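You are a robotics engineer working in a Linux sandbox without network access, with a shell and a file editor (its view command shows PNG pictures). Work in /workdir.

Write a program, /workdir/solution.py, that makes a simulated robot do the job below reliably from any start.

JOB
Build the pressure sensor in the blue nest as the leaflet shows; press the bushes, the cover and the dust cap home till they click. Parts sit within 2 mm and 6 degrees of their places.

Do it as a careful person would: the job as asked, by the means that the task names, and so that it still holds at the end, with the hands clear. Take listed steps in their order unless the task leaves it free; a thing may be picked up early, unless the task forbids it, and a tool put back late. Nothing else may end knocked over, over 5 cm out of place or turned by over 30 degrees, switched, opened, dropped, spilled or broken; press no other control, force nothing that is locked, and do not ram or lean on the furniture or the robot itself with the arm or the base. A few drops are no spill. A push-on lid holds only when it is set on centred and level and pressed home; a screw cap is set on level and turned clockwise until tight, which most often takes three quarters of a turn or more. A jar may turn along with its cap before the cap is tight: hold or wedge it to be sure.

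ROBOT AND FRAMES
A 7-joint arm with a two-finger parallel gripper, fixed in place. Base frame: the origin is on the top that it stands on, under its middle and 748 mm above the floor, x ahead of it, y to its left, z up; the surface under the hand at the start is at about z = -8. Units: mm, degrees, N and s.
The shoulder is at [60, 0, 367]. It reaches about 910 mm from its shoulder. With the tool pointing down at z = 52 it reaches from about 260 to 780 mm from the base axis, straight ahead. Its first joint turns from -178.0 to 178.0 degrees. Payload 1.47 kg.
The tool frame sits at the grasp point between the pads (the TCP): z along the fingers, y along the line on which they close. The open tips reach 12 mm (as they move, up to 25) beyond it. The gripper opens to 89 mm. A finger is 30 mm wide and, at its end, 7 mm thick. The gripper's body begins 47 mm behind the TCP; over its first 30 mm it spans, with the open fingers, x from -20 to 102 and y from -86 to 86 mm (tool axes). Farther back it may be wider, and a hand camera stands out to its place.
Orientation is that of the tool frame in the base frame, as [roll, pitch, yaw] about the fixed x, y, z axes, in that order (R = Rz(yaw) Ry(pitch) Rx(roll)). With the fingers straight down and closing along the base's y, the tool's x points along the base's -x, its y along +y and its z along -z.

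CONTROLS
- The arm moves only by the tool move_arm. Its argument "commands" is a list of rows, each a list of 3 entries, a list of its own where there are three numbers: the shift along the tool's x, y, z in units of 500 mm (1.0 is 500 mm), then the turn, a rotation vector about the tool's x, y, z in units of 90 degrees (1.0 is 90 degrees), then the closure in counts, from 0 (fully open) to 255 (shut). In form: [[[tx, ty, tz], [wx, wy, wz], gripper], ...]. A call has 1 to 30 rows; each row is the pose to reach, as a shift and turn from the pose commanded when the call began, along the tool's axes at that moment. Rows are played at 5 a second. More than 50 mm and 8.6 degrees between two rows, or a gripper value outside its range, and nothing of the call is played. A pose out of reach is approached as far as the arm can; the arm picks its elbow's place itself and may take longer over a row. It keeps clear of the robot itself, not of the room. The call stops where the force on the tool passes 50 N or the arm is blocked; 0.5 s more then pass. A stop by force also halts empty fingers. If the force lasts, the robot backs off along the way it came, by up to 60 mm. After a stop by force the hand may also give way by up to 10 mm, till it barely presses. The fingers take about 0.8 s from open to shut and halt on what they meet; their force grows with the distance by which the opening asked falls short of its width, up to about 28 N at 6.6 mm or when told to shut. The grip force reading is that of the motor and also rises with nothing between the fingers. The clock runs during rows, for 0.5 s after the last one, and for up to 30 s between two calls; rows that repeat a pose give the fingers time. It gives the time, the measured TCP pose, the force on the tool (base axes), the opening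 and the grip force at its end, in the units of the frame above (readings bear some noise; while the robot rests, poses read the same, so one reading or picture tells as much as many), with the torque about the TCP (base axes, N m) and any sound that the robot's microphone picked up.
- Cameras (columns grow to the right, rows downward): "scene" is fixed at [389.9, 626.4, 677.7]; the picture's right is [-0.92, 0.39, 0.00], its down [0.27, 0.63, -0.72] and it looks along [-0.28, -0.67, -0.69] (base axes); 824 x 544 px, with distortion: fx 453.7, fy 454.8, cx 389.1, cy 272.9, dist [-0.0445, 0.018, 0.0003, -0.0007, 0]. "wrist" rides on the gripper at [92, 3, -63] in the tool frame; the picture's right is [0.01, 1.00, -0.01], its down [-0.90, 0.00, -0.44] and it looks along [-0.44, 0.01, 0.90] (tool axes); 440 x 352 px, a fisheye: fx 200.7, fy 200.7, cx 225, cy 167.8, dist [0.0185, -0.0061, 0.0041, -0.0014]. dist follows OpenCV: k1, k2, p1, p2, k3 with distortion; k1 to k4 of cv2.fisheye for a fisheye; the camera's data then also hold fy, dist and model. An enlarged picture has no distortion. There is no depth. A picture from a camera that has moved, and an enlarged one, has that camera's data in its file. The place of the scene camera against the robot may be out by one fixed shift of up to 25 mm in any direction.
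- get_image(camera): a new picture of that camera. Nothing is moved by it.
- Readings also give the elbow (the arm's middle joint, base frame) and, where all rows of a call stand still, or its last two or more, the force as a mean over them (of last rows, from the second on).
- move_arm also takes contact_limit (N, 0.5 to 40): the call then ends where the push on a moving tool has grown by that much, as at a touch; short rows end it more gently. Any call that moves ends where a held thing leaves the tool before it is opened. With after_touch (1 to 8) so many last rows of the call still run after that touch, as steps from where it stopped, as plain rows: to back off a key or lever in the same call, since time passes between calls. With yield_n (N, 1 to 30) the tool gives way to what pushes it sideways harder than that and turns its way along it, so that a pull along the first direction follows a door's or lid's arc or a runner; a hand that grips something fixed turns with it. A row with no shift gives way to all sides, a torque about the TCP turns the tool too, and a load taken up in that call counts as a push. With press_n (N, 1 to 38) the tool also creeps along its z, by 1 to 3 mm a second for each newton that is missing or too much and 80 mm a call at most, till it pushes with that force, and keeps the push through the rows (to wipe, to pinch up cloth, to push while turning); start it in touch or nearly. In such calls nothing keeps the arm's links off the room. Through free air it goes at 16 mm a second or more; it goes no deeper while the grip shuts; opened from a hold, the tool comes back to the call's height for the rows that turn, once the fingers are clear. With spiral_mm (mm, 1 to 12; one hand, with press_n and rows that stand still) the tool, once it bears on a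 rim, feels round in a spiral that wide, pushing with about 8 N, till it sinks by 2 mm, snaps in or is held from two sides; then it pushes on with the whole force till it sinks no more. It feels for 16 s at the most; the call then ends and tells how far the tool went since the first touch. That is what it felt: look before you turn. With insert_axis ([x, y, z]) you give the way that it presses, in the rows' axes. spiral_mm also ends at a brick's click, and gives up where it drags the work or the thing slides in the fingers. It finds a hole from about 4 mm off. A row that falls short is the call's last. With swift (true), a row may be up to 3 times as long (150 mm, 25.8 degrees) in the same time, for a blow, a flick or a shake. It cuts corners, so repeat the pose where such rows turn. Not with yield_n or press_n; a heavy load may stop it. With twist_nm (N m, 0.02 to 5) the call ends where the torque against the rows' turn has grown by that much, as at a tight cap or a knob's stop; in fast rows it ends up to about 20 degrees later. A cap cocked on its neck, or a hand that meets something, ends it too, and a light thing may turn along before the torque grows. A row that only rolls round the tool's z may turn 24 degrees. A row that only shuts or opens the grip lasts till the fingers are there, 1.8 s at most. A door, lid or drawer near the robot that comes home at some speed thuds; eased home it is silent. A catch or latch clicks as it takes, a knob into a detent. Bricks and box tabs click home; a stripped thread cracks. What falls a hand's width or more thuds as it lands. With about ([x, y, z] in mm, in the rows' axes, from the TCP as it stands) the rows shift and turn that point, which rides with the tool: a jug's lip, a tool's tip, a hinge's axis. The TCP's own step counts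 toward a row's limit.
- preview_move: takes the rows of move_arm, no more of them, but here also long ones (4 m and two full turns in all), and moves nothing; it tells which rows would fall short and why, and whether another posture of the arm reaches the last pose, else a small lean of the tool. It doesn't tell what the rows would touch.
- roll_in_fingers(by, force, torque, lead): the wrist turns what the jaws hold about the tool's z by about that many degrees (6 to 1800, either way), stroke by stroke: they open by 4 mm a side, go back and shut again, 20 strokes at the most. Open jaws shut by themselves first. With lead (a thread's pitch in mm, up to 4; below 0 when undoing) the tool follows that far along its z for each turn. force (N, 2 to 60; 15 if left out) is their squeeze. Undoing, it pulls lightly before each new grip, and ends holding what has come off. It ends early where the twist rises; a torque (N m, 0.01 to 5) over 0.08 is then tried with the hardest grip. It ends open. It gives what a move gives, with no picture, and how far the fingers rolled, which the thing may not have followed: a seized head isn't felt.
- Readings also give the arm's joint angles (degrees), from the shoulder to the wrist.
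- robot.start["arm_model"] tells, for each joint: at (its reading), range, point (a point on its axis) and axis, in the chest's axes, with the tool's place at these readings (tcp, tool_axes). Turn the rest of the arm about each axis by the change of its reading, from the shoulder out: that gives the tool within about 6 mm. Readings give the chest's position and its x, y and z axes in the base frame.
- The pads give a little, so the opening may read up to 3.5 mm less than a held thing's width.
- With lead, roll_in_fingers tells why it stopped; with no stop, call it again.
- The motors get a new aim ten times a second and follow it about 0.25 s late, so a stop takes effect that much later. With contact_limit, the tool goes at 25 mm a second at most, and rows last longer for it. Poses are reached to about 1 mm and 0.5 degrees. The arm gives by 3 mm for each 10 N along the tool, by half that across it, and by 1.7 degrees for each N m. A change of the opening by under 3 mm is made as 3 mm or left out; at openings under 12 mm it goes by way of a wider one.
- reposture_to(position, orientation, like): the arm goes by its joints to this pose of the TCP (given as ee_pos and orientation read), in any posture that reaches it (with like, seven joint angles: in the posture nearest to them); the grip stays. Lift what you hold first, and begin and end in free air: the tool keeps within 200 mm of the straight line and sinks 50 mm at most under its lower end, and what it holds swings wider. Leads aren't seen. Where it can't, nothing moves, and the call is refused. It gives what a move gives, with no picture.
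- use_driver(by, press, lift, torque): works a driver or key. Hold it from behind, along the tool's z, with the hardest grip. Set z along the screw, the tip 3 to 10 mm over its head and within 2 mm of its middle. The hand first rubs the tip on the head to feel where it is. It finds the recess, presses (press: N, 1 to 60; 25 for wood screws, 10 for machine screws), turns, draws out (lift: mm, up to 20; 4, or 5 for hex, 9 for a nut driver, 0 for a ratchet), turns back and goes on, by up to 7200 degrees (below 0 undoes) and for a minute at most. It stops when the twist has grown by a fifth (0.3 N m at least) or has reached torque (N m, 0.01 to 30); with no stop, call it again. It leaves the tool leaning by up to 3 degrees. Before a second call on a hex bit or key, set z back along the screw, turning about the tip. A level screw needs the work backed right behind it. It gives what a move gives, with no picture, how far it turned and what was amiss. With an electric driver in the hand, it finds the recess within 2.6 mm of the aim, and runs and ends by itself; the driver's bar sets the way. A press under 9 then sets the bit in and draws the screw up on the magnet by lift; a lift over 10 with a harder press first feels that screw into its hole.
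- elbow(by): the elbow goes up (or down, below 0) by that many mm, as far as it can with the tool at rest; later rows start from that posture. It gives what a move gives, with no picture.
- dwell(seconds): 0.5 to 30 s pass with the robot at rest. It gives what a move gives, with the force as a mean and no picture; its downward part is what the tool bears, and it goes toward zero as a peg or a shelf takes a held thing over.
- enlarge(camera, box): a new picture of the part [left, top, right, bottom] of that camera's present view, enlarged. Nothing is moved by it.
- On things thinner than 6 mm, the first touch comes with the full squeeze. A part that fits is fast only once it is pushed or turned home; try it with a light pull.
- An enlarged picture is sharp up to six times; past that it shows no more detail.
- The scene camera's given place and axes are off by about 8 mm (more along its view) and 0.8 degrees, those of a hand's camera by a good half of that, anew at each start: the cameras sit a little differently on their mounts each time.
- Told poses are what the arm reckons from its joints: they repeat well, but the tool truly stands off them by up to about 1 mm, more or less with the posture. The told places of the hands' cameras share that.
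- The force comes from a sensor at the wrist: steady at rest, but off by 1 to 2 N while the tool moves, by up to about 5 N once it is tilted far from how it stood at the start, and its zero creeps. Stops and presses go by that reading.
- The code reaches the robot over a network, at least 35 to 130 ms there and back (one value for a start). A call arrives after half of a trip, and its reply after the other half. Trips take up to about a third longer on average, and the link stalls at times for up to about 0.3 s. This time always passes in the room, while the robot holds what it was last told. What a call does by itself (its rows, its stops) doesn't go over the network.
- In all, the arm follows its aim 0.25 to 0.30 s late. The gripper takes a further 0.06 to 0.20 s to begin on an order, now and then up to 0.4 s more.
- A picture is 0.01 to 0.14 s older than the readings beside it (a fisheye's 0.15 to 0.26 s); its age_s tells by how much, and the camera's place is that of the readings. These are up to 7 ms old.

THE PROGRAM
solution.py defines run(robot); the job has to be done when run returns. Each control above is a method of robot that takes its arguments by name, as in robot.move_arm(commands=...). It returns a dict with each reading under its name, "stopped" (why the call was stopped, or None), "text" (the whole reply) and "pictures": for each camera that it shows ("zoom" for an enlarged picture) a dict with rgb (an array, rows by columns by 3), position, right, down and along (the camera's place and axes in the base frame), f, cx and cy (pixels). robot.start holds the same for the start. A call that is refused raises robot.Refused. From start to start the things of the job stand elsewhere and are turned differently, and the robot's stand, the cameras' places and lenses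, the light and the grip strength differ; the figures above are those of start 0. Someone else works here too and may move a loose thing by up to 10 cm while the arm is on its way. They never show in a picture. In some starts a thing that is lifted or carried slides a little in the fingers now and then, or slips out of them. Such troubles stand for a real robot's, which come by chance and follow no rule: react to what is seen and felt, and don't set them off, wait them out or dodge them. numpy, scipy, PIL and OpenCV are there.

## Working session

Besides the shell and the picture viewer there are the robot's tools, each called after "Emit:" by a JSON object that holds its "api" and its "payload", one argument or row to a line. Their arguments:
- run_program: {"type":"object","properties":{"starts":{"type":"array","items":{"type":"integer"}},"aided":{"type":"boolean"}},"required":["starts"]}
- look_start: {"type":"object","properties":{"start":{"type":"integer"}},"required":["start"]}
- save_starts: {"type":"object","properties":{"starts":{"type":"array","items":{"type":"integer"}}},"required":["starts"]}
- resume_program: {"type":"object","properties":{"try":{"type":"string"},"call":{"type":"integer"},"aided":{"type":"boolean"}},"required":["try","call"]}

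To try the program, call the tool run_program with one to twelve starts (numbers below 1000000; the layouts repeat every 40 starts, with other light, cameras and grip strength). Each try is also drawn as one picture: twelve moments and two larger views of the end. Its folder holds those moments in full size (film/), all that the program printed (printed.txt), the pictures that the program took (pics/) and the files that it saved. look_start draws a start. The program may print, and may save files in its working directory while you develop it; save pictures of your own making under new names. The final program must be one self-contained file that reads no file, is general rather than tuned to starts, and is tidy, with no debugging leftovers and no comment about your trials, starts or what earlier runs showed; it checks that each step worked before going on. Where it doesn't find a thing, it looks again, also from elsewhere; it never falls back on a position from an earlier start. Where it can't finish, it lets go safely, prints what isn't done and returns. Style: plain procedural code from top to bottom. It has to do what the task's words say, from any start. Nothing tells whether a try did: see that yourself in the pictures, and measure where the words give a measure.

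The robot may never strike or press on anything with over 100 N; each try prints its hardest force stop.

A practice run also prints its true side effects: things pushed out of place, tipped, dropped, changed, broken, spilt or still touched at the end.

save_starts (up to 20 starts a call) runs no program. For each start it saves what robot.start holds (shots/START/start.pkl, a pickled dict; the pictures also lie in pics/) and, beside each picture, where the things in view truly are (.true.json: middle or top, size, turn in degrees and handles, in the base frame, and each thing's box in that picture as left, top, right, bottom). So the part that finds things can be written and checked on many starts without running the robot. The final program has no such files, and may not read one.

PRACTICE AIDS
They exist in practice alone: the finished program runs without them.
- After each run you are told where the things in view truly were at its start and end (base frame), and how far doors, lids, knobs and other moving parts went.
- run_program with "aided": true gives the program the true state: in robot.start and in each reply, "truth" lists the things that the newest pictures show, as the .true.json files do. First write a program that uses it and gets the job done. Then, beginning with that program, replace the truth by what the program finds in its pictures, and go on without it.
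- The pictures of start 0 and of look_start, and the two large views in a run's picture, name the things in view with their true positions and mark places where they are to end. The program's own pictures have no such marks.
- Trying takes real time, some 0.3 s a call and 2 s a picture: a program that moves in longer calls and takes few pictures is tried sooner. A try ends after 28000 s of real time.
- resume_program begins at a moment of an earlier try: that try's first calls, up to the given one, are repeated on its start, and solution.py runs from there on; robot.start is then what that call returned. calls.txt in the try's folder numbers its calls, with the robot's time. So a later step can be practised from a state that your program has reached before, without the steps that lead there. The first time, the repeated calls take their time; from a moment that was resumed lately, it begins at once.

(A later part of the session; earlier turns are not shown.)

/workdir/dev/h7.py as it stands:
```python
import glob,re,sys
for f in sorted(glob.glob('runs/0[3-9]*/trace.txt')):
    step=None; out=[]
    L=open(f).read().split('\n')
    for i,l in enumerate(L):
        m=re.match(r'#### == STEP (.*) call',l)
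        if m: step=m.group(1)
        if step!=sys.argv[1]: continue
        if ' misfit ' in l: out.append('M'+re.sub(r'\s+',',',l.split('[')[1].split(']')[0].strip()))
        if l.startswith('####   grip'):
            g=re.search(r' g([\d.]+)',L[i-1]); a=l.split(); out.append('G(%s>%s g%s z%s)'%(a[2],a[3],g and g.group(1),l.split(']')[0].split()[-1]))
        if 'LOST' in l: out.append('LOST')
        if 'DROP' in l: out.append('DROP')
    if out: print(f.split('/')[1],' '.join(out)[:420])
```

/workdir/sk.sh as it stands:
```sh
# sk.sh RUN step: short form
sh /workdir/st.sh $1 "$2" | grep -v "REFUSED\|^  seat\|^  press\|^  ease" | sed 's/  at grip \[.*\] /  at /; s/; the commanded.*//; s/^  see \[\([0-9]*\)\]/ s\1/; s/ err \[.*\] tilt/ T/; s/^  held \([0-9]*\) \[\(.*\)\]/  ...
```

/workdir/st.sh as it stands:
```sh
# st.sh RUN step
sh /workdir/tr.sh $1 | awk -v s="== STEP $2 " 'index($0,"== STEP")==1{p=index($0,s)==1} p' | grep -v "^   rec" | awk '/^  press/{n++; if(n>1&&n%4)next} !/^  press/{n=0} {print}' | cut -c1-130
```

Emit:
{"api": "run_program", "payload": {
  "starts": [362,372,384,216,212,378],
  "aided": true
}}

```text
start 362: the program ran to its end; ended at 988 s after 447 calls; force stops 0; side effects: none; picture: runs/074_start362/film.png
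truly, at the start (base frame, mm): open housing middle [253.0, 123.0, 7.0], turned 142.0 degrees; contact block middle [376.0, 357.0, 3.0], turned -164.0 degrees; circuit board middle [755.0, 319.0, 1.0], turned 167.0 degrees; gel ring middle [565.0, 207.0, 14.0], turned 2.0 degrees; cover gasket middle [644.0, 280.0, 11.0], turned -161.0 degrees; stem seal middle [616.0, 209.0, 11.0], turned 8.0 degrees; stem cover middle [162.0, 357.0, 18.0], turned 10.0 degrees; flanged bush middle [349.0, 76.0, 3.0], turned -177.0 degrees; flanged bush middle [634.0, 102.0, 3.0], turned 147.0 degrees; dust cap middle [386.0, 165.0, 2.0], turned 31.0 degrees; kitting board middle [561.0, 251.0, 3.0], turned 2.0 degrees; leaflet middle [385.0, 574.0, 127.0], turned 0.0 degrees
truly, at the end (base frame, mm): open housing middle [290.0, 250.0, 19.0], turned -1.0 degrees; contact block middle [376.0, 357.0, 3.0], turned -164.0 degrees; circuit board middle [755.0, 319.0, 1.0], turned 167.0 degrees; gel ring middle [565.0, 207.0, 14.0], turned 2.0 degrees; cover gasket middle [644.0, 280.0, 11.0], turned -161.0 degrees; stem seal middle [290.0, 263.0, 53.0], turned 21.0 degrees; stem cover middle [290.0, 263.0, 51.0], turned -1.0 degrees; flanged bush middle [349.0, 76.0, 3.0], turned -177.0 degrees; flanged bush middle [634.0, 102.0, 3.0], turned 147.0 degrees; dust cap middle [386.0, 165.0, 2.0], turned 31.0 degrees; leaflet middle [385.0, 574.0, 127.0], turned 0.0 degrees; kitting board middle [561.0, 251.0, 3.0], turned 2.0 degrees
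The sensor is built.
real 1523 cpu 460

start 372: the program ran to its end; ended at 813 s after 471 calls; force stops 0; side effects: none; picture: runs/074_start372/film.png
truly, at the start (base frame, mm): open housing middle [237.0, 386.0, 5.0], turned -156.0 degrees; contact block middle [406.0, 31.0, 2.0], turned 53.0 degrees; circuit board middle [477.0, 416.0, 0.0], turned -22.0 degrees; gel ring middle [597.0, 260.0, 11.0], turned -2.0 degrees; cover gasket middle [673.0, 330.0, 10.0], turned -18.0 degrees; stem seal middle [646.0, 258.0, 10.0], turned -164.0 degrees; stem cover middle [0.0, 388.0, 15.0], turned -168.0 degrees; flanged bush middle [172.0, 177.0, 1.0], turned 90.0 degrees; flanged bush middle [331.0, 104.0, 1.0], turned -169.0 degrees; dust cap middle [769.0, 315.0, 1.0], turned 88.0 degrees; kitting board middle [597.0, 301.0, 2.0], turned -2.0 degrees; leaflet middle [320.0, 583.0, 125.0], turned 7.0 degrees
truly, at the end (base frame, mm): open housing middle [302.0, 265.0, 17.0], turned 2.0 degrees; contact block middle [406.0, 31.0, 2.0], turned 53.0 degrees; circuit board middle [477.0, 416.0, 0.0], turned -22.0 degrees; gel ring middle [597.0, 260.0, 11.0], turned -2.0 degrees; cover gasket middle [673.0, 330.0, 10.0], turned -18.0 degrees; stem seal middle [301.0, 277.0, 49.0], turned 82.0 degrees; stem cover middle [301.0, 278.0, 47.0], turned -178.0 degrees; flanged bush middle [172.0, 177.0, 1.0], turned 90.0 degrees; flanged bush middle [331.0, 104.0, 1.0], turned -169.0 degrees; dust cap middle [769.0, 315.0, 1.0], turned 88.0 degrees; leaflet middle [320.0, 583.0, 125.0], turned 7.0 degrees; kitting board middle [597.0, 301.0, 2.0], turned -2.0 degrees
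The sensor is built.
real 1264 cpu 272

start 384: the program ran to its end; ended at 951 s after 498 calls; force stops 0; side effects: none; picture: runs/074_start384/film.png
truly, at the start (base frame, mm): open housing middle [298.0, 129.0, 9.0], turned -50.0 degrees; contact block middle [320.0, -168.0, 5.0], turned 136.0 degrees; circuit board middle [464.0, -85.0, 12.0], turned -82.0 degrees; gel ring middle [520.0, -198.0, 16.0], turned -56.0 degrees; cover gasket middle [628.0, -219.0, 13.0], turned 132.0 degrees; stem seal middle [550.0, -241.0, 13.0], turned -77.0 degrees; stem cover middle [203.0, 274.0, 20.0], turned -157.0 degrees; flanged bush middle [533.0, -316.0, 4.0], turned 137.0 degrees; flanged bush middle [633.0, -123.0, 4.0], turned 140.0 degrees; dust cap middle [569.0, 38.0, 4.0], turned 52.0 degrees; leaflet middle [653.0, 203.0, 128.0], turned -49.0 degrees
truly, at the end (base frame, mm): open housing middle [372.0, -12.0, 21.0], turned -43.0 degrees; contact block middle [320.0, -168.0, 5.0], turned 136.0 degrees; circuit board middle [464.0, -85.0, 12.0], turned -82.0 degrees; gel ring middle [520.0, -198.0, 16.0], turned -56.0 degrees; cover gasket middle [628.0, -219.0, 13.0], turned 132.0 degrees; stem seal middle [382.0, -2.0, 56.0], turned 138.0 degrees; stem cover middle [382.0, -2.0, 54.0], turned 137.0 degrees; flanged bush middle [533.0, -316.0, 4.0], turned 137.0 degrees; flanged bush middle [633.0, -123.0, 4.0], turned 140.0 degrees; dust cap middle [569.0, 38.0, 4.0], turned 52.0 degrees; kitting board middle [556.0, -171.0, 5.0], turned -56.0 degrees; leaflet middle [653.0, 203.0, 128.0], turned -49.0 degrees
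The sensor is built.
real 1522 cpu 382

start 216: the program ran to its end; ended at 726 s after 414 calls; force stops 0; side effects: none; picture: runs/074_start216/film.png
truly, at the start (base frame, mm): open housing middle [314.0, 78.0, 5.0], turned 75.0 degrees; contact block middle [395.0, 339.0, 2.0], turned 175.0 degrees; circuit board middle [599.0, 112.0, 8.0], turned -78.0 degrees; gel ring middle [617.0, 70.0, 12.0], turned -13.0 degrees; cover gasket middle [712.0, 123.0, 10.0], turned 162.0 degrees; stem seal middle [667.0, 58.0, 10.0], turned 163.0 degrees; stem cover middle [245.0, 351.0, 16.0], turned 17.0 degrees; flanged bush middle [588.0, 266.0, 1.0], turned -19.0 degrees; flanged bush middle [400.0, 384.0, 1.0], turned 83.0 degrees; dust cap middle [728.0, 263.0, 1.0], turned 3.0 degrees; leaflet middle [316.0, 549.0, 125.0], turned -1.0 degrees
truly, at the end (base frame, mm): open housing middle [351.0, 224.0, 18.0], turned -6.0 degrees; contact block middle [395.0, 339.0, 2.0], turned 175.0 degrees; circuit board middle [600.0, 112.0, 8.0], turned -78.0 degrees; gel ring middle [618.0, 69.0, 12.0], turned -13.0 degrees; cover gasket middle [713.0, 122.0, 10.0], turned 162.0 degrees; stem seal middle [352.0, 238.0, 51.0], turned 82.0 degrees; stem cover middle [352.0, 238.0, 49.0], turned -6.0 degrees; flanged bush middle [588.0, 266.0, 1.0], turned -19.0 degrees; flanged bush middle [400.0, 384.0, 1.0], turned 83.0 degrees; dust cap middle [728.0, 263.0, 1.0], turned 3.0 degrees; leaflet middle [316.0, 549.0, 125.0], turned -1.0 degrees; kitting board middle [625.0, 112.0, 2.0], turned -13.0 degrees
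The sensor is built.
real 1151 cpu 254

start 212: the program ran to its end; ended at 905 s after 476 calls; force stops 0; side effects: none; picture: runs/074_start212/film.png
truly, at the start (base frame, mm): open housing middle [237.0, 386.0, 5.0], turned -156.0 degrees; contact block middle [406.0, 31.0, 2.0], turned 53.0 degrees; circuit board middle [477.0, 416.0, 0.0], turned -22.0 degrees; gel ring middle [597.0, 260.0, 11.0], turned -2.0 degrees; cover gasket middle [673.0, 330.0, 10.0], turned -18.0 degrees; stem seal middle [646.0, 258.0, 10.0], turned -164.0 degrees; stem cover middle [0.0, 388.0, 15.0], turned -168.0 degrees; flanged bush middle [172.0, 177.0, 1.0], turned 90.0 degrees; flanged bush middle [331.0, 104.0, 1.0], turned -169.0 degrees; dust cap middle [769.0, 315.0, 1.0], turned 88.0 degrees; leaflet middle [320.0, 583.0, 125.0], turned 7.0 degrees
truly, at the end (base frame, mm): open housing middle [302.0, 265.0, 17.0], turned 2.0 degrees; contact block middle [406.0, 31.0, 2.0], turned 53.0 degrees; circuit board middle [477.0, 416.0, 0.0], turned -22.0 degrees; gel ring middle [596.0, 261.0, 11.0], turned -2.0 degrees; cover gasket middle [671.0, 332.0, 10.0], turned -18.0 degrees; stem seal middle [302.0, 279.0, 49.0], turned 87.0 degrees; stem cover middle [302.0, 278.0, 47.0], turned -178.0 degrees; flanged bush middle [172.0, 177.0, 1.0], turned 90.0 degrees; flanged bush middle [331.0, 104.0, 1.0], turned -169.0 degrees; dust cap middle [769.0, 315.0, 1.0], turned 88.0 degrees; leaflet middle [320.0, 583.0, 125.0], turned 7.0 degrees; kitting board middle [596.0, 303.0, 2.0], turned -2.0 degrees
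The sensor is built.
real 1443 cpu 346

start 378: the program ran to its end; ended at 1412 s after 588 calls; force stops 0; side effects: none; picture: runs/074_start378/film.png
truly, at the start (base frame, mm): open housing middle [87.0, 461.0, 11.0], turned 151.0 degrees; contact block middle [535.0, 6.0, 8.0], turned -56.0 degrees; circuit board middle [715.0, 353.0, 6.0], turned -68.0 degrees; gel ring middle [569.0, 198.0, 17.0], turned 3.0 degrees; cover gasket middle [641.0, 264.0, 15.0], turned -164.0 degrees; stem seal middle [616.0, 200.0, 15.0], turned 167.0 degrees; stem cover middle [125.0, 265.0, 21.0], turned -29.0 degrees; flanged bush middle [641.0, 22.0, 7.0], turned 158.0 degrees; flanged bush middle [611.0, 122.0, 7.0], turned 157.0 degrees; dust cap middle [569.0, 342.0, 7.0], turned -48.0 degrees; kitting board middle [565.0, 237.0, 7.0], turned 3.0 degrees
truly, at the end (base frame, mm): open housing middle [330.0, 235.0, 22.0], turned -5.0 degrees; contact block middle [535.0, 6.0, 8.0], turned -56.0 degrees; circuit board middle [715.0, 353.0, 6.0], turned -68.0 degrees; gel ring middle [570.0, 198.0, 17.0], turned 3.0 degrees; cover gasket middle [642.0, 264.0, 15.0], turned -164.0 degrees; stem seal middle [367.0, 221.0, 12.0], turned 132.0 degrees; stem cover middle [332.0, 247.0, 51.0], turned -5.0 degrees; flanged bush middle [641.0, 22.0, 7.0], turned 158.0 degrees; flanged bush middle [611.0, 122.0, 7.0], turned 157.0 degrees; dust cap middle [569.0, 342.0, 7.0], turned -48.0 degrees; leaflet middle [457.0, 504.0, 132.0], turned -11.0 degrees; kitting board middle [565.0, 237.0, 7.0], turned 3.0 degrees
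Not done: seal. Still to be fitted: bush 1, bush 2, block, board, ring, gasket, seal, cap.
real 2236 cpu 777
```

```bash
cd /workdir && cat mk.sh fin.sh && wc -l src/* && python3 dev/h7.py seal | grep ^074; sh sk.sh 074_start378 seal | tail -40
```

```text
cd /workdir; cat src/p*.py $1 dev/harness.py > solution.py; python3 -m py_compile solution.py
cd /workdir; cat src/p*.py | grep -v '# DEV$' > solution.py; python3 -m py_compile solution.py
  329 src/p1_geometry.py
  175 src/p2_motion.py
  215 src/p3_vision.py
  131 src/p4_survey.py
  300 src/p5_find.py
  599 src/p6_hand.py
 1749 total
074_start212 M345.6,-39.2,0. G(23.6>22.8 g27.7 z-0.1) DROP LOST M107.8,-53.9,0. G(23.6>14.8 g3.2 z-2.7) M345.3,-39.2,0. G(23.6>23.2 g23.8 z0.) DROP LOST M352.7,-40.,31.2 G(23.6>14.4 g4.1 z-1.2) M343.7,-39.1,0. G(23.6>22.8 g27.3 z0.3) DROP LOST M49.9,-33.3,61. G(23.6>22.8 g23.2 z-1.3) M124.4,-53.9,0. G(23.6>14.8 g2.6 z-2.7) M343.9,-39.1,0. G(23.6>23.2 g21.9 z0.) M0.7,21.1,0.5 M0.,-0.2,0.4
074_start216 M361.7,-41.1,0. G(24.7>23.7 g27.9 z0.) DROP LOST M280.2,-56.4,0. G(24.7>15.7 g2.2 z-2.8) M361.8,-41.1,0. G(24.7>24.3 g23.1 z-0.2) DROP LOST M81.6,-41.1,16.3 G(24.7>14.4 g3.7 z-0.3) M362.2,-41.1,0. G(24.7>24.0 g27.8 z0.) DROP LOST M195.1,-49.5,44.2 G(24.7>16.0 g2.0 z-2.8) M363.1,-41.1,0. G(24.7>24.0 g22.2 z-0.5) M0.3,22.1,0.5 M0.2,-0.3,0.
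074_start362 M329.6,-41.,0. G(24.7>24.4 g23.2 z-0.3) DROP LOST M128.1,-56.6,0. G(24.7>15.6 g2.2 z-3.3) M330.9,-40.7,0. G(24.7>23.7 g27.7 z-0.3) DROP LOST M78.4,-44.3,0. G(24.7>16.0 g2.0 z-1.6) M330.9,-40.3,8.1 G(24.7>24.4 g23.8 z-0.) DROP LOST M76.4,-44.3,0. G(24.7>16.0 g2.1 z-1.8) M1.2,20.2,27.9 M1.,-0.3,0.2
074_start372 M345.3,-39.3,0. G(23.6>22.9 g26.9 z-0.2) LOST M154.4,-53.9,0. G(23.6>13.3 g0.2 z-4.1) M153.2,-54.,0. G(23.6>14.0 g0.0 z-4.5) M153.9,-54.,0. G(23.6>15.1 g2.7 z-2.5) LOST M154.2,-53.9,0. G(23.6>14.8 g3.0 z-2.6) M344.9,-39.2,0. G(23.6>23.7 g23.7 z-0.2) DROP LOST M153.7,-54.,0. G(23.6>15.1 g3.1 z-3.2) M344.9,-39.3,0. G(23.6>23.7 g23.4 z0.) DROP LOST M93.6,-54.,0. G(23.6>14.8 g2.1 z-3.1) M344.7,-39.3,0. G(23.6>23.1 g23.9 
074_start378 M287.8,-37.5,0. G(22.5>21.9 g27.8 z-0.1) M287.4,-37.5,0. G(22.5>21.6 g27.4 z0.1) DROP LOST M148.5,-43.9,0. G(22.5>14.4 g3.5 z-1.1) M288.5,-37.5,0. G(22.5>21.9 g22.4 z-0.1) DROP LOST M147.6,-51.5,0. G(22.5>14.1 g4.3 z-1.5) M288.5,-37.5,0. G(22.5>21.9 g22.8 z-0.4) DROP LOST M149.6,-51.6,0. G(22.5>12.3 g4.9 z-2.5) LOST M220.1,-51.5,0. G(22.5>13.2 g5.3 z-2.4) M22.7,-4.6,0.2 M22.6,-4.7,0.5 M45.2,-40.7,1.4 M45.1,-40.8,1.4 
074_start384 M291.3,-42.5,0. G(25.6>24.8 g22.3 z-0.1) DROP LOST M229.7,-58.6,0. G(25.6>16.1 g0.6 z-4.) M229.4,-58.4,0. G(25.6>17.1 g2.4 z-2.6) M291.5,-42.5,0. G(25.6>24.8 g21.0 z-0.2) DROP LOST M291.3,-58.7,0. G(25.6>17.1 g2.9 z-2.2) M291.9,-42.6,0. G(25.6>24.8 g21.5 z-0.2) DROP LOST M272.4,-50.1,0. G(25.6>16.4 g2.6 z-2.6) M291.4,-42.6,0. G(25.6>24.5 g22.3 z0.) M290.8,-42.6,0. G(25.6>24.8 g22.3 z0.1) M0.2,22.4,0.3 M0.3,-0.4,0.1
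== STEP seal call 132; s39 1.0 lean 0.0 T 0
M [287.8 -37.5 0. ] t 203.6; s40 1.0 lean 0.0 T 0; at 0.19 slant 0; overlap 0.85; grip 22.5 21.9; h41 [-1.51 -1.07 -0.04 0.02 0.02 0.06] 0.24; s43 1.0 lean 0.0 T 0; s44 0.98 lean 0.1 T 0; s45 0.94 lean 0.1 T 0; s46 0.98 lean 0.0 T 0; s47 1.0 lean 0.0 T 0
M [287.4 -37.5 0. ] t 292.6; s48 1.0 lean 0.0 T 0; at -0.11 slant 0; overlap 0.7; grip 22.5 21.6; ! 182 [331.0, 248.6, 124.2] None thud;The DROP seal 33 call 183 squashed False;LOST seal 0.0 [331. 249. 100.]; s49 0.32 lean 0.3 T 180; s50 0.51 lean 0.3 T 180; s52 1.0 lean 0.0 T 180; s53 1.0 lean 0.0 T 180
M [148.5 -43.9 0. ] t 364.8; s54 1.0 lean 0.0 T 180; at 0.59 slant 0; overlap 0.74; grip 22.5 14.4; h55 [-0.27 -0.75 -0.02 -0.19 -1.09 -1.39] 0.63; s57 1.0 lean 0.0 T 180; s58 0.96 lean 0.1 T 0; s59 0.93 lean 0.1 T 0; s60 0.98 lean 0.0 T 0; s61 1.0 lean 0.0 T 180
M [288.5 -37.5 0. ] t 450.6; s62 1.0 lean 0.0 T 180; at 0.09 slant 0; overlap 0.74; grip 22.5 21.9;The DROP seal 58 call 247 squashed False;LOST seal 0.0 [344. 244. 101.]; s63 0.26 lean 0.1 T 180; s64 0.41 lean 0.1 T 180; s66 0.95 lean 0.0 T 180; s67 1.0 lean 0.0 T 180
M [147.6 -51.5 0. ] t 521.0; s68 1.0 lean 0.0 T 180; at 1.64 slant 0; overlap 0.5; grip 22.5 14.1; h69 [-0.51 -0.65 -0.14 0.2 -0.48 1.78] 0.67; s71 1.0 lean 0.0 T 180; s72 0.97 lean 0.1 T 0; s73 0.94 lean 0.1 T 0; s74 0.97 lean 0.0 T 0; s75 1.0 lean 0.0 T 180
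M [288.5 -37.5 0. ] t 608.7; s76 1.0 lean 0.0 T 180; at 0.47 slant 0; overlap 0.77; grip 22.5 21.9;The DROP seal 59 call 312 squashed False;LOST seal 0.0 [344. 241. 101.]; s77 0.46 lean 0.1 T 180; s78 0.24 lean 0.1 T 180; s80 1.0 lean 0.0 T 180; s81 1.0 lean 0.0 T 180
M [149.6 -51.6 0. ] t 679.5; s82 1.0 lean 0.0 T 180; at 1.7 slant 0; overlap 0.32; grip 22.5 12.3; ! 344 [532.4, 173.6, 84.0] the held thing left the tool;LOST seal 13.5 [530. 173. 57.]; s83 0.1 lean 0.2 T 0; s84 0.1 lean 0.2 T 0; s86 1.0 lean 0.0 T 0; s87 0.9 lean 0.1 T 0; s88 0.98 lean 0.1 T 0; s89 1.0 lean 0.0 T 0
M [220.1 -51.5 0. ] t 770.9; s90 1.0 lean 0.0 T 0; at 1.97 slant 0; overlap 0.08; grip 22.5 13.2; h91 [-0.98 -0.9 0.14 0.01 -0.12 0.47] 0.81; h92 [-0.11 -0.4 0.11 -0.02 -0.21 0.41] 0.73; down (0, 0) [ -0.49 0.11 -23.01] [-0. -0. -0.1] [0.2, -0.3, 0.0]; s94 0.6 lean 0.0 T 180; s95 0.7 lean 0.0 T 180; s97 0.82 lean 0.0 T 180; s98 0.98 lean 0.2 T 180
M [22.7 -4.6 0.2] t 850.1; drag None; s100 0.96 lean 0.5 T 180
M [22.6 -4.7 0.5] t 869.7; drag [ 25.53221166 -25.53221166 0. ]; s102 0.3 lean 0.5 T 0; s103 0.28 lean 0.5 T 0; s105 0.9 lean 0.0 T 0; s106 0.92 lean 0.0 T 0; s107 0.96 lean 1.4 T 0
M [ 45.2 -40.7 1.4] t 947.1; drag None; s109 0.98 lean 1.4 T 0; s110 0.95 lean 1.4 T 0
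M [ 45.1 -40.8 1.4] t 975.4; drag None; s112 0.96 lean 1.4 T 0; s113 0.95 lean 1.3 T 0
M [ 45.1 -41. 1.3] t 1003.5; drag None; s115 0.93 lean 1.2 T 0
M [ 44.8 -40.7 1.2] t 1026.3; drag None; s117 0.96 lean 1.2 T 0; s118 0.96 lean 1.4 T 0
M [ 45.2 -40.6 1.4] t 1051.2; drag None; s120 0.96 lean 1.4 T 0; s121 0.95 lean 1.2 T 0
M [ 45.4 -40.6 1.2] t 1078.7; drag None; s123 0.97 lean 1.2 T 0; s124 0.95 lean 1.3 T 0
M [ 45.2 -41. 1.3] t 1103.9; drag None; s126 0.96 lean 0.2 T 0
M [ 44.8 -40.7 0.2] t 1124.5; drag None; s128 0.96 lean 1.1 T 0
M [ 44.8 -40.6 1.1] t 1144.4; drag None; s130 0.96 lean 1.1 T 0; s131 0.96 lean 1.2 T 0
M [ 45.1 -40.6 1.2] t 1174.2; drag None; s133 0.96 lean 1.2 T 0; s134 0.95 lean 1.3 T 0
M [ 45.5 -40.9 1.3] t 1197.9; drag None; s136 0.82 lean 3.5 T 0
M [ 44.8 -41. 3.5] t 1217.2; drag None; s138 0.97 lean 3.5 T 0; s139 0.95 lean 1.3 T 0
M [ 45.1 -41. 1.3] t 1239.3; drag None; s141 0.96 lean 1.3 T 0; s142 0.95 lean 1.3 T 0
M [ 45.4 -40.5 1.3] t 1262.8; drag None; s144 0.92 lean 1.0 T 0
M [ 44.9 -41. 1. ] t 1282.6; drag None; s146 0.9 lean 0.2 T 0
M [ 44.6 -40.4 0.2] t 1302.5; drag None; s148 0.93 lean 2.4 T 0
M [ 44.9 -41.1 2.4] t 1323.3; drag None; s150 0.91 lean 1.5 T 0
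M [ 44.8 -40.3 1.5] t 1342.6; drag None; s152 0.98 lean 1.5 T 0; s153 0.95 lean 1.2 T 0
M [ 45.3 -40.8 1.2] t 1366.1; drag None; s155 0.97 lean 1.2 T 0; s156 0.95 lean 1.8 T 0
M [ 45.2 -40.9 1.8] t 1390.8; drag None;Not done: seal. Still to be fitted: bush 1, bush 2, block, board, ring, gasket, seal, cap.;
```

```bash
cd /workdir && sh mk.sh && cat src/p1_geometry.py src/p2_motion.py
```

```text
"""Builds the PS-60 pressure sensor in the blue nest.

Lengths are in mm and angles in degrees; a pose is a 4 x 4 matrix, in the base
frame unless said otherwise.  The drawings of the parts are nominal; their
common scale is measured on the nest.
"""
import functools
import itertools

import cv2
import numpy as np
from numpy.linalg import inv, norm
from scipy.optimize import least_squares
from scipy.spatial import ConvexHull
from scipy.spatial.transform import Rotation

SHOULDER = np.array([60.0, 0.0, 0.0])
UP = np.array([0.0, 0.0, 1.0])
WIDE = 88.8
LIFT = 52
# How far the arm gives, upward and away from its shoulder, for each newton that it pushes down.
GIVE_UP, GIVE_OUT = 0.35, 0.19

# The leaflet's steps: each part, what it sits on, its seat there, and three heights over that seat: where the
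# part begins to enter, how low the fingers can take it, and how low it has to be before they may let go.
STEPS = {
    "housing": ("nest", (0, 12, 0), 7, -1, 3),
    "bush 1": ("housing", (40, 0, 1), 13, 5.5, 8.5),
    "bush 2": ("housing", (-40, 0, 1), 13, 5.5, 8.5),
    "block": ("housing", (0, -19, 13), 7, 2.7, 4.7),
    "board": ("housing", (0, 6, 20), 5, -1, 2.8),
    "ring": ("board", (0, 0, 1.6), 13, 2.2, 10),
    "gasket": ("housing", (0, 0, 16), 9, 9.6, 11),
    "cover": ("housing", (0, 0, 20), 5, -1, 3),
    "seal": ("cover", (0, 0, 22.6), 23.4, 18, 22.4),
    "cap": ("cover", (0, 0, 33), 13, -1, 9),
}
ROUND = tuple(range(0, 360, 15))
# The ways to grip each part: the spot, how far the fingertips go past it, the width there, the hand's headings.
GRIPS = {
    "housing": [((0, -5, 22), 5, 42, (90, -90)), ((0, 0, 22), 5, 56, (0, 180)), ((0, -50, 10), 7, 32, (90, -90))]
               + [((43 * s, 0, 8), 6, 25.6, (0, 180)) for s in (1, -1)],
    "bush": [((0, 0, 15), 4.5, 16, ROUND), ((0, 0, 3), 4.5, 11.9, ROUND)],
    "block": [((0, 0, z), 3.5, *across) for z in (14, 3) for across in ((10, (0, 180)), (24, (90, -90)))],
    "board": [((0, 0, 11), 4.5, 12, ROUND)] + [((0, 13 * s, 1), 3.5, 35, (90, -90)) for s in (1, -1)]
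             + [((13 * s, 0, 1), 3.5, 36, (0, 180)) for s in (1, -1)] + [((0, 0, 12), 2, 12, ROUND)],
    "ring": [((0, 0, 5.5), 3, 19, ROUND)],
    "gasket": [((0, 30.2 * s, 3), 3, 3.6, (0, 180)) for s in (1, -1)]
              + [((23.2 * s, y, 3), 3, 3.6, (90, -90)) for y in (7, -7, 21, -21) for s in (1, -1)]
              + [((x, 30.2 * s, 3), 3, 3.6, (0, 180)) for x in (14, -14) for s in (1, -1)],
    "cover": [((0, 0, 13), 7, 50, (90, -90)), ((0, 0, 34), 9, 15, ROUND), ((0, 0, 13), 7, 64, (0, 180))],
    "seal": [((0, 0, 2), 3, 24, ROUND)],
    "cap": [((0, 0, z), 6, 20.4, ROUND) for z in (11, 4)],
}
# The pushes that take each part home: the height over its seat at which the fingertips end, their opening,
# their headings, and the greatest force.
PUSHES = {
    "housing": [(20, 0, (90, -90), 8)],
    "bush": [(17, 0, ROUND, 45)],
    "block": [(18.4, 0, ROUND, 12)],
    "board": [(14.6, 0, ROUND, 5)],
    "ring": [(8, 14, ROUND, 19)],
    "gasket": [(8, 39, (90, -90), 42), (4, 45.3, (90, -90), 42)],
    "cover": [(46, 0, ROUND, 45)],
    "seal": [(23.4, 0, ROUND, 42), (4, 16.8, ROUND, 42)],
    "cap": [(16, 0, ROUND, 45)],
}
CLICKING = ("bush", "cover", "cap")
# How far the fingers shut past the width of a rubber part.
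RUBBER = {"ring": 7.5, "seal": 9.7}
# The least turn about its upright after which a part looks the same; 0 for round ones.
PERIODS = {"housing": 360, "bush": 0, "block": 180, "board": 360, "ring": 0, "gasket": 180, "cover": 180,
           "seal": 0, "cap": 0}
# The leans at which a part may come to rest after a tumble.
LEANS = {"housing": (90, 180), "bush": (81, 180), "block": (90, 180), "board": (134, 180), "ring": (90,),
         "gasket": (), "cover": (90, 133), "seal": (), "cap": (90, 180)}
# The lean from which each part still settles back on its base.
SLACKS = {"housing": 25, "bush": 10, "block": 14, "board": 40, "ring": 45, "gasket": 40, "cover": 25, "seal": 40,
          "cap": 24}
# The hues of the coloured parts; the others are dark grey.
HUES = {"cap": 3, "block": 28, "bush": 41, "ring": 47, "board": 125, "seal": 133, "gasket": 218}
# Where the kitting tray holds the soft parts.
STANDS = {"ring": (2, -42, 15), "seal": (52, -42, 15), "gasket": (80, 30, 15)}

# How freely a fit may shift and turn a part that need not rest on a level.
FREE = (2, 2, 3, 4, 4, 4)

# What is known of the robot and the bench during a run.
S = {}


# ---------------------------------------------------------------- poses

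def frame(shift=(0, 0, 0), turn=(0, 0, 0)):
    pose = np.eye(4)
    pose[:3, :3] = cv2.Rodrigues(np.radians(np.array(turn, float)))[0]
    pose[:3, 3] = shift
    return pose


def spin(angle):
    return frame(turn=(0, 0, angle))


def raised(pose, by):
    return frame(UP * by) @ pose


def backed(tool, by):
    return tool @ frame(-UP * by)


def tool_frame(point, heading, tilt=0.0):
    """Fingers down, camera toward the heading; a tilt swings the fingers that way."""
    return frame(point, (0, 0, heading)) @ frame(turn=(180, 0, 0)) @ frame(turn=(0, tilt, 0))


def moved(pose, points):
    return np.asarray(points, float) @ pose[:3, :3].T + pose[:3, 3]


def turn_of(pose):
    return Rotation.from_matrix(pose[:3, :3]).as_rotvec(degrees=True)


def bearing(vector):
    return np.degrees(np.arctan2(vector[1], vector[0]))


def lean(pose):
    return float(np.degrees(np.arccos(np.clip(pose[2, 2], -1, 1))))


def wrapped(angle, period=360):
    return (angle + period / 2) % period - period / 2


def polar(radius, angle, height):
    return SHOULDER + moved(spin(angle), (radius, 0, height))


def radius_of(point):
    return norm((point - SHOULDER)[:2])


# ---------------------------------------------------------------- shapes

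def rectangle(x0, x1, y0, y1, z, inset=0.0):
    x0, x1 = min(x0, x1) + inset, max(x0, x1) - inset
    y0, y1 = min(y0, y1) + inset, max(y0, y1) - inset
    return np.array([[x0, y0, z], [x1, y0, z], [x1, y1, z], [x0, y1, z]], float)


def circle(x, y, radius, z):
    a = np.arange(32) * np.pi / 16
    return np.column_stack([x + 1.003 * radius * np.cos(a), y + 1.003 * radius * np.sin(a), z + 0 * a])


def box(x0, x1, y0, y1, z0, z1, chamfer=0.0):
    """A box with its top edges chamfered."""
    levels = {(z0, 0.0), (z1 - chamfer, 0.0), (z1, chamfer)}
    return np.vstack([rectangle(x0, x1, y0, y1, z, inset) for z, inset in sorted(levels)])


def brick(x0, x1, y0, y1, z0, z1, chamfer):
    """A box with all its edges chamfered."""
    corners = box(x0, x1, y0, y1, z0, z1)
    inward = np.sign(corners.mean(0) - corners) * chamfer
    return np.vstack([corners + inward * (1 - axis) for axis in np.eye(3)])


def faces_of(solid):
    """The six flat faces of a brick, as loops."""
    faces = [solid[solid[:, axis] == end(solid[:, axis])] for axis in range(3) for end in (min, max)]
    return [np.unique(face, axis=0)[[0, 1, 3, 2]] for face in faces]


def lathe(x, y, *profile):
    return np.vstack([circle(x, y, radius, z) for radius, z in profile])


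def fence(inner, outer, z0, z1, chamfer):
    """The four walls round a rectangle."""
    return ([brick(s * inner[0], s * outer[0], -outer[1], outer[1], z0, z1, chamfer) for s in (1, -1)]
            + [brick(1 - outer[0], outer[0] - 1, s * inner[1], s * outer[1], z0, z1, chamfer) for s in (1, -1)])


def shape(solids, loops=(), fillers=(), creases=(), scale=1.0):
    """Convex solids, whose outlines show, loops of further edges, fillers that only hide, and loops that may show."""
    bodies = [body * scale for body in list(solids) + list(fillers)]
    corners = np.vstack(bodies)
    return {"solids": bodies[:len(solids)],
            "fillers": bodies[len(solids):],
            "loops": [loop * scale for loop in loops],
            "creases": [loop * scale for loop in creases],
            "planes": [np.unique(ConvexHull(body).equations.round(4), axis=0) for body in bodies],
            "balls": [(body.mean(0), norm(body - body.mean(0), axis=1).max()) for body in bodies],
            "layer": "smooth",
            "corners": corners,
            "middle": (corners.min(0) + corners.max(0)) / 2,
            "size": np.ptp(corners, axis=0).max()}


def joined(things):
    """One shape for several, which are pairs of shape and pose."""
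    bodies = [[moved(pose, body) for form, pose in things for body in form[key]]
              for key in ("solids", "loops", "fillers", "creases")]
    return {**shape(*bodies), "layer": things[0][0]["layer"]}


def draw_shapes(scale):
    sides = (1, -1)
    guides = [(-22, 22, 44.5, 54.4), (-13, 13, -56.4, -46.5)]
    guides += [(s * 25.5, s * 35.4, 29, 43) for s in sides] + [(s * 16.5, s * 26.4, -44, -26) for s in sides]
    bolts = [(67 * s, 51 * t) for s in sides for t in sides]
    row = (-1.5, -0.5, 0.5, 1.5)
    block = brick(-12, 12, -5, 5, 0, 17, 0.8)
    contacts = [(6 * i - 0.85, 6 * i + 0.85, -3.55, 3.55) for i in row]
    arc = np.radians(np.arange(-90, 91, 18))
    drawings = {
        "nest": ([box(-80, 80, -64, 64, -11, 0, 1.5)] + [box(*g, 0, 7, 1.9) for g in guides]
                 + [lathe(x, y, (7.3, 0), (7.3, 2)) for x, y in bolts],
                 [rectangle(*g, 7, 1.9) for g in guides],
                 [lathe(x, y, (6.5, 0), (6.5, 7.5)) for x, y in bolts]),
        "tray": ([box(-125, 125, -70, 70, 0, 8, 1)] + [box(49, 111, y - 3, y + 3, 8, 15, 1) for y in (8, 52)]
                 + [lathe(x, -42, (3, 8), (3, 18)) for x in (-98, -48)],
                 [], [lathe(x, -42, (r, 8), (r, 15)) for x, r in ((2, 8.7), (52, 11))]),
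        "housing": ([brick(-25, 25, -32, 32, 0, 16, 0.3), brick(-16, 16, -58, -30, 0, 16, 0.5)]
                    + fence((18.7, 25.7), (21, 28), 15.5, 25, 0.5)
                    + [lathe(s * 40, 0, (13, 0), (13, 13)) for s in sides]
                    + [lathe(s * 12, 18, (1.5, 20), (1.5, 24.4), (0.9, 25)) for s in sides],
                    [circle(s * 40, 0, 6.2, 13.2) for s in sides]
                    + [rectangle(-12.35, 12.35, -24.35, -13.65, 20), rectangle(-25, 25, -32, 32, 15.9, 0.1)]
                    + [circle(s * 40, 0, 12, 14) for s in sides],
                    [box(-20, 20, -27, 27, 16, 20), box(-34, 34, -11, 11, 0, 13)]),
        "bush": ([lathe(0, 0, (4.95, 0), (5.95, 1), (5.95, 14)), lathe(0, 0, (8, 13), (8, 17))],
                 [circle(0, 0, 4.15, 17), circle(0, 0, 8, 17), circle(0, 0, 4.15, 0)], []),
        "block": ([block], [rectangle(*contact, 18.4) for contact in contacts],
                  [box(*contact, 17, 18.4) for contact in contacts],
                  faces_of(block) + [rectangle(*contact, 17) for contact in contacts]),
        "board": ([brick(-17.5, 17.5, -18, 18, 0, 1.6, 0.3), box(-15, -9, -15, -10, 1.6, 2.8),
                   box(10, 14, -14, -11.6, 1.6, 2.6)],
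                  [circle(s * 12, 12, 2, 1.6) for s in sides] + [circle(0, 0, 6, 13.6), circle(0, 0, 5, 14.6)]
                  + [rectangle(4 * i - 1.25, 4 * i + 1.25, -17.4, -13, 1.6) for i in row],
                  [lathe(0, 0, (6, 1.6), (6, 13.6), (5, 14.6))]),
        "ring": ([lathe(0, 0, (9.5, 0), (9.5, 8))], [circle(0, 0, r, z) for r in (6.33, 9.5) for z in (0, 8)], []),
        "gasket": (fence((21.35, 28.35), (25, 32), 0, 4, 0.5), [], [],
                   [rectangle(-25, 25, -32, 32, 3.8, inset) for inset in (0.2, 3.45)]),
        "cover": ([brick(-25, 25, -32, 32, 0, 18.6, 0.7), lathe(0, 0, (11.95, 18.6), (11.95, 21.8), (11.15, 22.6)),
                   lathe(0, 0, (7.47, 22.6), (7.47, 44.8), (6.3, 46))],
                  [circle(0, 0, 6.3, 46)], []),
        "seal": ([lathe(0, 0, *zip(10 + 2 * np.cos(arc), 2 + 2 * np.sin(arc)))], [], []),
        "cap": ([lathe(0, 0, (10.17, 0), (10.17, 15), (9.17, 16))], [circle(0, 0, 9.17, 16), circle(0, 0, 7.8, 0)], []),
    }
    shapes = {name: shape(*drawing, scale=scale) for name, drawing in drawings.items()}
    for kind in HUES:
        shapes[kind]["layer"] = "tint"
    corners = scale * rectangle(-25, 25, -32, 32, 3.8, 1.8)
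    shapes["gasket"]["spine"] = np.vstack(np.linspace(corners, np.roll(corners, 1, 0), 15))
    shapes["seal"]["spine"] = scale * circle(0, 0, 10, 3)
    easel = np.array([[x, y, z] for x in (-210, 210) for y, z in ((-97, 0), (35, 267), (97, 0))], float)
    shapes["leaflet"] = shape([easel, box(-900, 900, 130, 200, 0, 900)])
    shapes["robot"] = shape([box(-138, 137, -130, 217, 66, 98), lathe(60, 0, (63, 98), (63, 420)),
                             lathe(-100, 170, (35, 98), (35, 900)), lathe(0, 0, (131, -10), (131, 66))])
    return shapes


def fingertip(width):
    """How far the fingertips reach beyond the TCP at this opening."""
    return np.sqrt(55 ** 2 - (width / 2 - 8.94) ** 2) - 30.04


def hand_boxes(width):
    """Pads, fingers, their ribs and links, the gripper's body and the camera, in the tool frame."""
    z, y = fingertip(width), width / 2
    finger = [(15, y, y + 2, z - 38, z - 1), (16, y + 2, y + 7, z - 40, z),
              (8, y + 7, y + 14, z - 45, z - 11), (19, y, y + 28, z - 50, z - 33), (19, y, y + 48, -60, z - 48)]
    boxes = [(-x, x, s * y0, s * y1, z0, z1) for x, y0, y1, z0, z1 in finger for s in (1, -1)]
    return boxes + [(-24, 24, -65, 65, -77, -47), (-42, 42, -65, 65, -230, -77), (65, 108, -25, 25, -100, -47)]


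def hand_shape(width):
    boxes = [box(*limits) for limits in hand_boxes(width)[:-1]]
    return shape(boxes[:6], fillers=boxes[6:])


@functools.lru_cache(64)
def hand_points(width):
    """Points all over the hand's surface, closest together on the fingers."""
    points = []
    for number, limits in enumerate(hand_boxes(width)):
        step = 2.5 if number < 4 else 5 if number < 6 else 12
        ticks = [np.linspace(a, b, 2 + int(abs(b - a) / step)) for a, b in zip(limits[::2], limits[1::2])]
        grid = np.stack(np.meshgrid(*ticks, indexing="ij"), -1)
        skin = np.ones(grid.shape[:3], bool)
        skin[1:-1, 1:-1, 1:-1] = False
        points.append(grid[skin])
    return np.vstack(points)


def clearance(points, things, enough=30.0):
    """The least distance of the points from things, which are pairs of shape and pose."""
    least = enough
    for form, pose in things:
        local = moved(inv(pose), points)
        low, high = form["corners"].min(0) - least, form["corners"].max(0) + least
        local = local[((local > low) & (local < high)).all(1)]
        if len(local):
            least = min([least] + [(local @ p[:, :3].T + p[:, 3]).max(1).min() for p in form["planes"]])
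    return least


def hidden(points, eye, things):
    """Which of the points the things hide from the eye."""
    gone = np.zeros(len(points), bool)
    for form, pose in things:
        local = moved(inv(pose), points)
        ray = moved(inv(pose), eye) - local
        unit = ray / norm(ray, axis=1)[:, None]
        for planes, (middle, radius) in zip(form["planes"], form["balls"]):
            near = np.flatnonzero(~gone & (norm(np.cross(middle - local, unit), axis=1) < radius))
            height = local[near] @ planes[:, :3].T + planes[:, 3] + 0.12
            slope = ray[near] @ planes[:, :3].T
            cut = -height / np.where(abs(slope) < 1e-9, 1e-9, slope)
            inward = slope < -1e-9
            gone[near] = np.where(inward, cut, 0).max(1, initial=0) < np.where(inward, 1, cut).min(1, initial=1)
    return gone


# ---------------------------------------------------------------- the arm

def forward(joints):
    """The tool's pose at these joint angles, and a point on and the direction of each axis."""
    arm = S["arm"]
    pose = frame(S["reply"]["chest position"])
    points, axes = [], []
    for axis, point, angle in zip(arm["axis"], arm["point"], np.subtract(joints, arm["at"])):
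        points.append(moved(pose, point))
        axes.append(pose[:3, :3] @ axis)
        link = frame(turn=np.multiply(axis, angle))
        link[:3, 3] = point - link[:3, :3] @ point
        pose = pose @ link
    tool = frame(arm["tcp"])
    tool[:3, :3] = np.transpose(arm["tool_axes"])
    return pose @ tool, np.array(points), np.array(axes)


def posture(pose):
    """Joint angles with the elbow up that reach the pose with some room to spare, or None."""
    flange = moved(pose, (0, 0, -247)) - SHOULDER - UP * 367
    if not 150 < norm(flange) < 724:
        return None
    side = bearing(flange)
    joints = np.array([side, 20, 0, 125, 0, 35, wrapped(side - bearing(pose[:3, 1]) - 90)])
    low, high = np.transpose(S["arm"]["range"]) + [[2], [-2]]
    # The elbow stays bent, and the upper arm keeps off the mast.
    low[3], high[0] = 33, 105
    ease = np.array([1, 1, 0.25, 1, 1, 1, 1])
    for _ in range(30):
        tool, points, axes = forward(joints)
        error = np.r_[pose[:3, 3] - tool[:3, 3], 200 * np.radians(turn_of(pose @ inv(tool)))]
        if norm(error) < 0.3:
            return joints if abs(joints[2]) < 45 else None
        jacobian = np.vstack([np.cross(axes, tool[:3, 3] - points).T, 200 * axes.T]) * ease
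        change = np.degrees(ease * (jacobian.T @ np.linalg.solve(jacobian @ jacobian.T + 25 * np.eye(6), error)))
        joints = np.clip(joints + change * min(1, 20 / abs(change).max()), low, high)
    return None


def note(reply):
    S["reply"] = reply
    S["tool"] = frame(reply["ee_pos"], Rotation.from_euler("xyz", reply["orientation"], degrees=True)
                      .as_rotvec(degrees=True))
    S["width"] = reply["gripper_width"]
    S["seated"] = S["seated"] or any(word in str(reply.get("heard")) for word in ("snap", "click"))


def play(poses, **guards):
    """Plays poses as rows and keeps track of the commanded pose.  True if nothing stopped them."""
    rows = []
    for pose in poses:
        step = inv(S["aim"]) @ pose
        rows.append([(step[:3, 3] / 500).tolist(), (turn_of(step) / 90).tolist(), S["closure"]])
    begin = S["aim"][:3, 3]
    if "press_n" in guards:
        guards["insert_axis"] = (-S["aim"][2, :3]).tolist()
    note(S["robot"].move_arm(commands=rows, **guards))
    stopped = S["reply"]["stopped"]
    S["aim"] = poses[-1].copy()
    if stopped and "row's line" in stopped:
        way = S["aim"][:3, 3] - begin
        S["aim"][:3, 3] = begin + way * ((S["tool"][:3, 3] - begin) @ way) / max(way @ way, 1e-9)
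    elif stopped:
        S["aim"] = S["tool"].copy()
    elif "press_n" in guards:
        S["aim"][2, 3] = S["tool"][2, 3] - GIVE_UP * guards["press_n"]
    return not stopped


def line(begin, goal, step):
    """The tool's poses along a straight line, step mm apart."""
    way = inv(begin) @ goal
    count = int(max(norm(way[:3, 3]) / step, norm(turn_of(way)) / 6)) + 1
    return [begin @ frame(way[:3, 3] * i / count, turn_of(way) * i / count) for i in range(count + 1)]


def glide(goal, step=20.0, **guards):
    """Moves the tool along a straight line, by step mm a row."""
    poses = line(S["aim"], goal, step)[1:]
    return all(play(poses[i:i + 29] + [poses[i:i + 29][-1]], **guards) for i in range(0, len(poses), 29))


def ease_off(unloaded=0.0, extra=0.0):
    """Rises till the tool no longer presses down, and by some extra."""
    glide(raised(S["aim"], extra + GIVE_UP * max(S["reply"]["ft_force"][2] - unloaded, 0)), 2)


def open_to(width):
    closure = int(np.clip(round((WIDE - width) / 0.3485), 0, 255))
    if closure != S["closure"]:
        S["closure"] = closure
        play([S["aim"]] * 2)


def surroundings(*but):
    """Everything known to stand about, as pairs of shape and pose."""
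    return [(S["shapes"][kind_of(name)], pose) for name, pose in S["at"].items() if name not in but]


def kind_of(name):
    return name.split()[0]


def moving_points():
    """The hand and what it holds, in the tool frame."""
    points = hand_points(S["width"])[::3]
    if S["held"]:
        points = np.vstack([points, moved(S["grasp"], S["shapes"][kind_of(S["held"])]["corners"])])
    return points


def room_at(pose, points):
    """The free room round points that ride with the tool."""
    points = moved(pose, points)
    return min(clearance(points, surroundings()), points[:, 2].min() - S["table"] - 12)


def sweep(begin, end):
    """The tool's poses as the joints turn from one posture to another."""
    return [forward(joints)[0] for joints in np.linspace(begin, end, int(abs(end - begin).max() / 2.5) + 2)]


def is_free(poses):
    """Whether the hand and what it holds get through these poses with room all the way."""
    points = moving_points()
    need = min(14, room_at(poses[0], points) - 1, room_at(poses[-1], points) - 1)
    return all(room_at(pose, points) >= need for pose in poses[1:-1])


def swing(goal, joints):
    """Goes to the goal by the joints; where the arm finds no way with a part in hand, along a free line."""
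    try:
        note(S["robot"].reposture_to(
            position=goal[:3, 3].tolist(), like=joints.tolist(),
            orientation=Rotation.from_matrix(goal[:3, :3]).as_euler("xyz", degrees=True).tolist()))
    except S["robot"].Refused:
        if not S["held"] or not is_free(line(S["aim"], goal, 10)):
            return False
        glide(goal, contact_limit=10)
    arrived = not S["reply"]["stopped"] and norm(S["tool"][:3, 3] - goal[:3, 3]) < 5
    S["aim"] = (goal if arrived else S["tool"]).copy()
    return arrived


def aloft(pose, height):
    """A pose within reach at that height, as straight over the given one as can be, with its posture."""
    point = pose[:3, 3]
    for margin in range(0, 300, 25):
        above = pose.copy()
        above[:3, 3] = polar(np.clip(radius_of(point), 120 + margin, 850 - margin), bearing(point - SHOULDER),
                             max(point[2], height))
        joints = posture(above)
        if joints is not None:
            return above, joints
    side = bearing(point - SHOULDER)
    above = tool_frame(polar(400, side, max(point[2], height)), side)
    return above, posture(above)


def travel(goal):
    """Takes the hand through free air to the goal, no higher than it has to.  True if it got there."""
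    joints = posture(goal)
    if joints is None:
        return False
    for height in (0, 100, 150, 230, 380):
        stops = [aloft(pose, height) for pose in (S["aim"], goal) if pose[2, 3] < height - 5] + [(goal, joints)]
        postures = [np.array(S["reply"]["joint angles"])] + [stop[1] for stop in stops]
        if all(is_free(sweep(a, b)) for a, b in zip(postures, postures[1:])):
            arrived = all(swing(*stop) for stop in stops)
            if arrived or S["reply"]["stopped"]:
                return arrived
    return False
```

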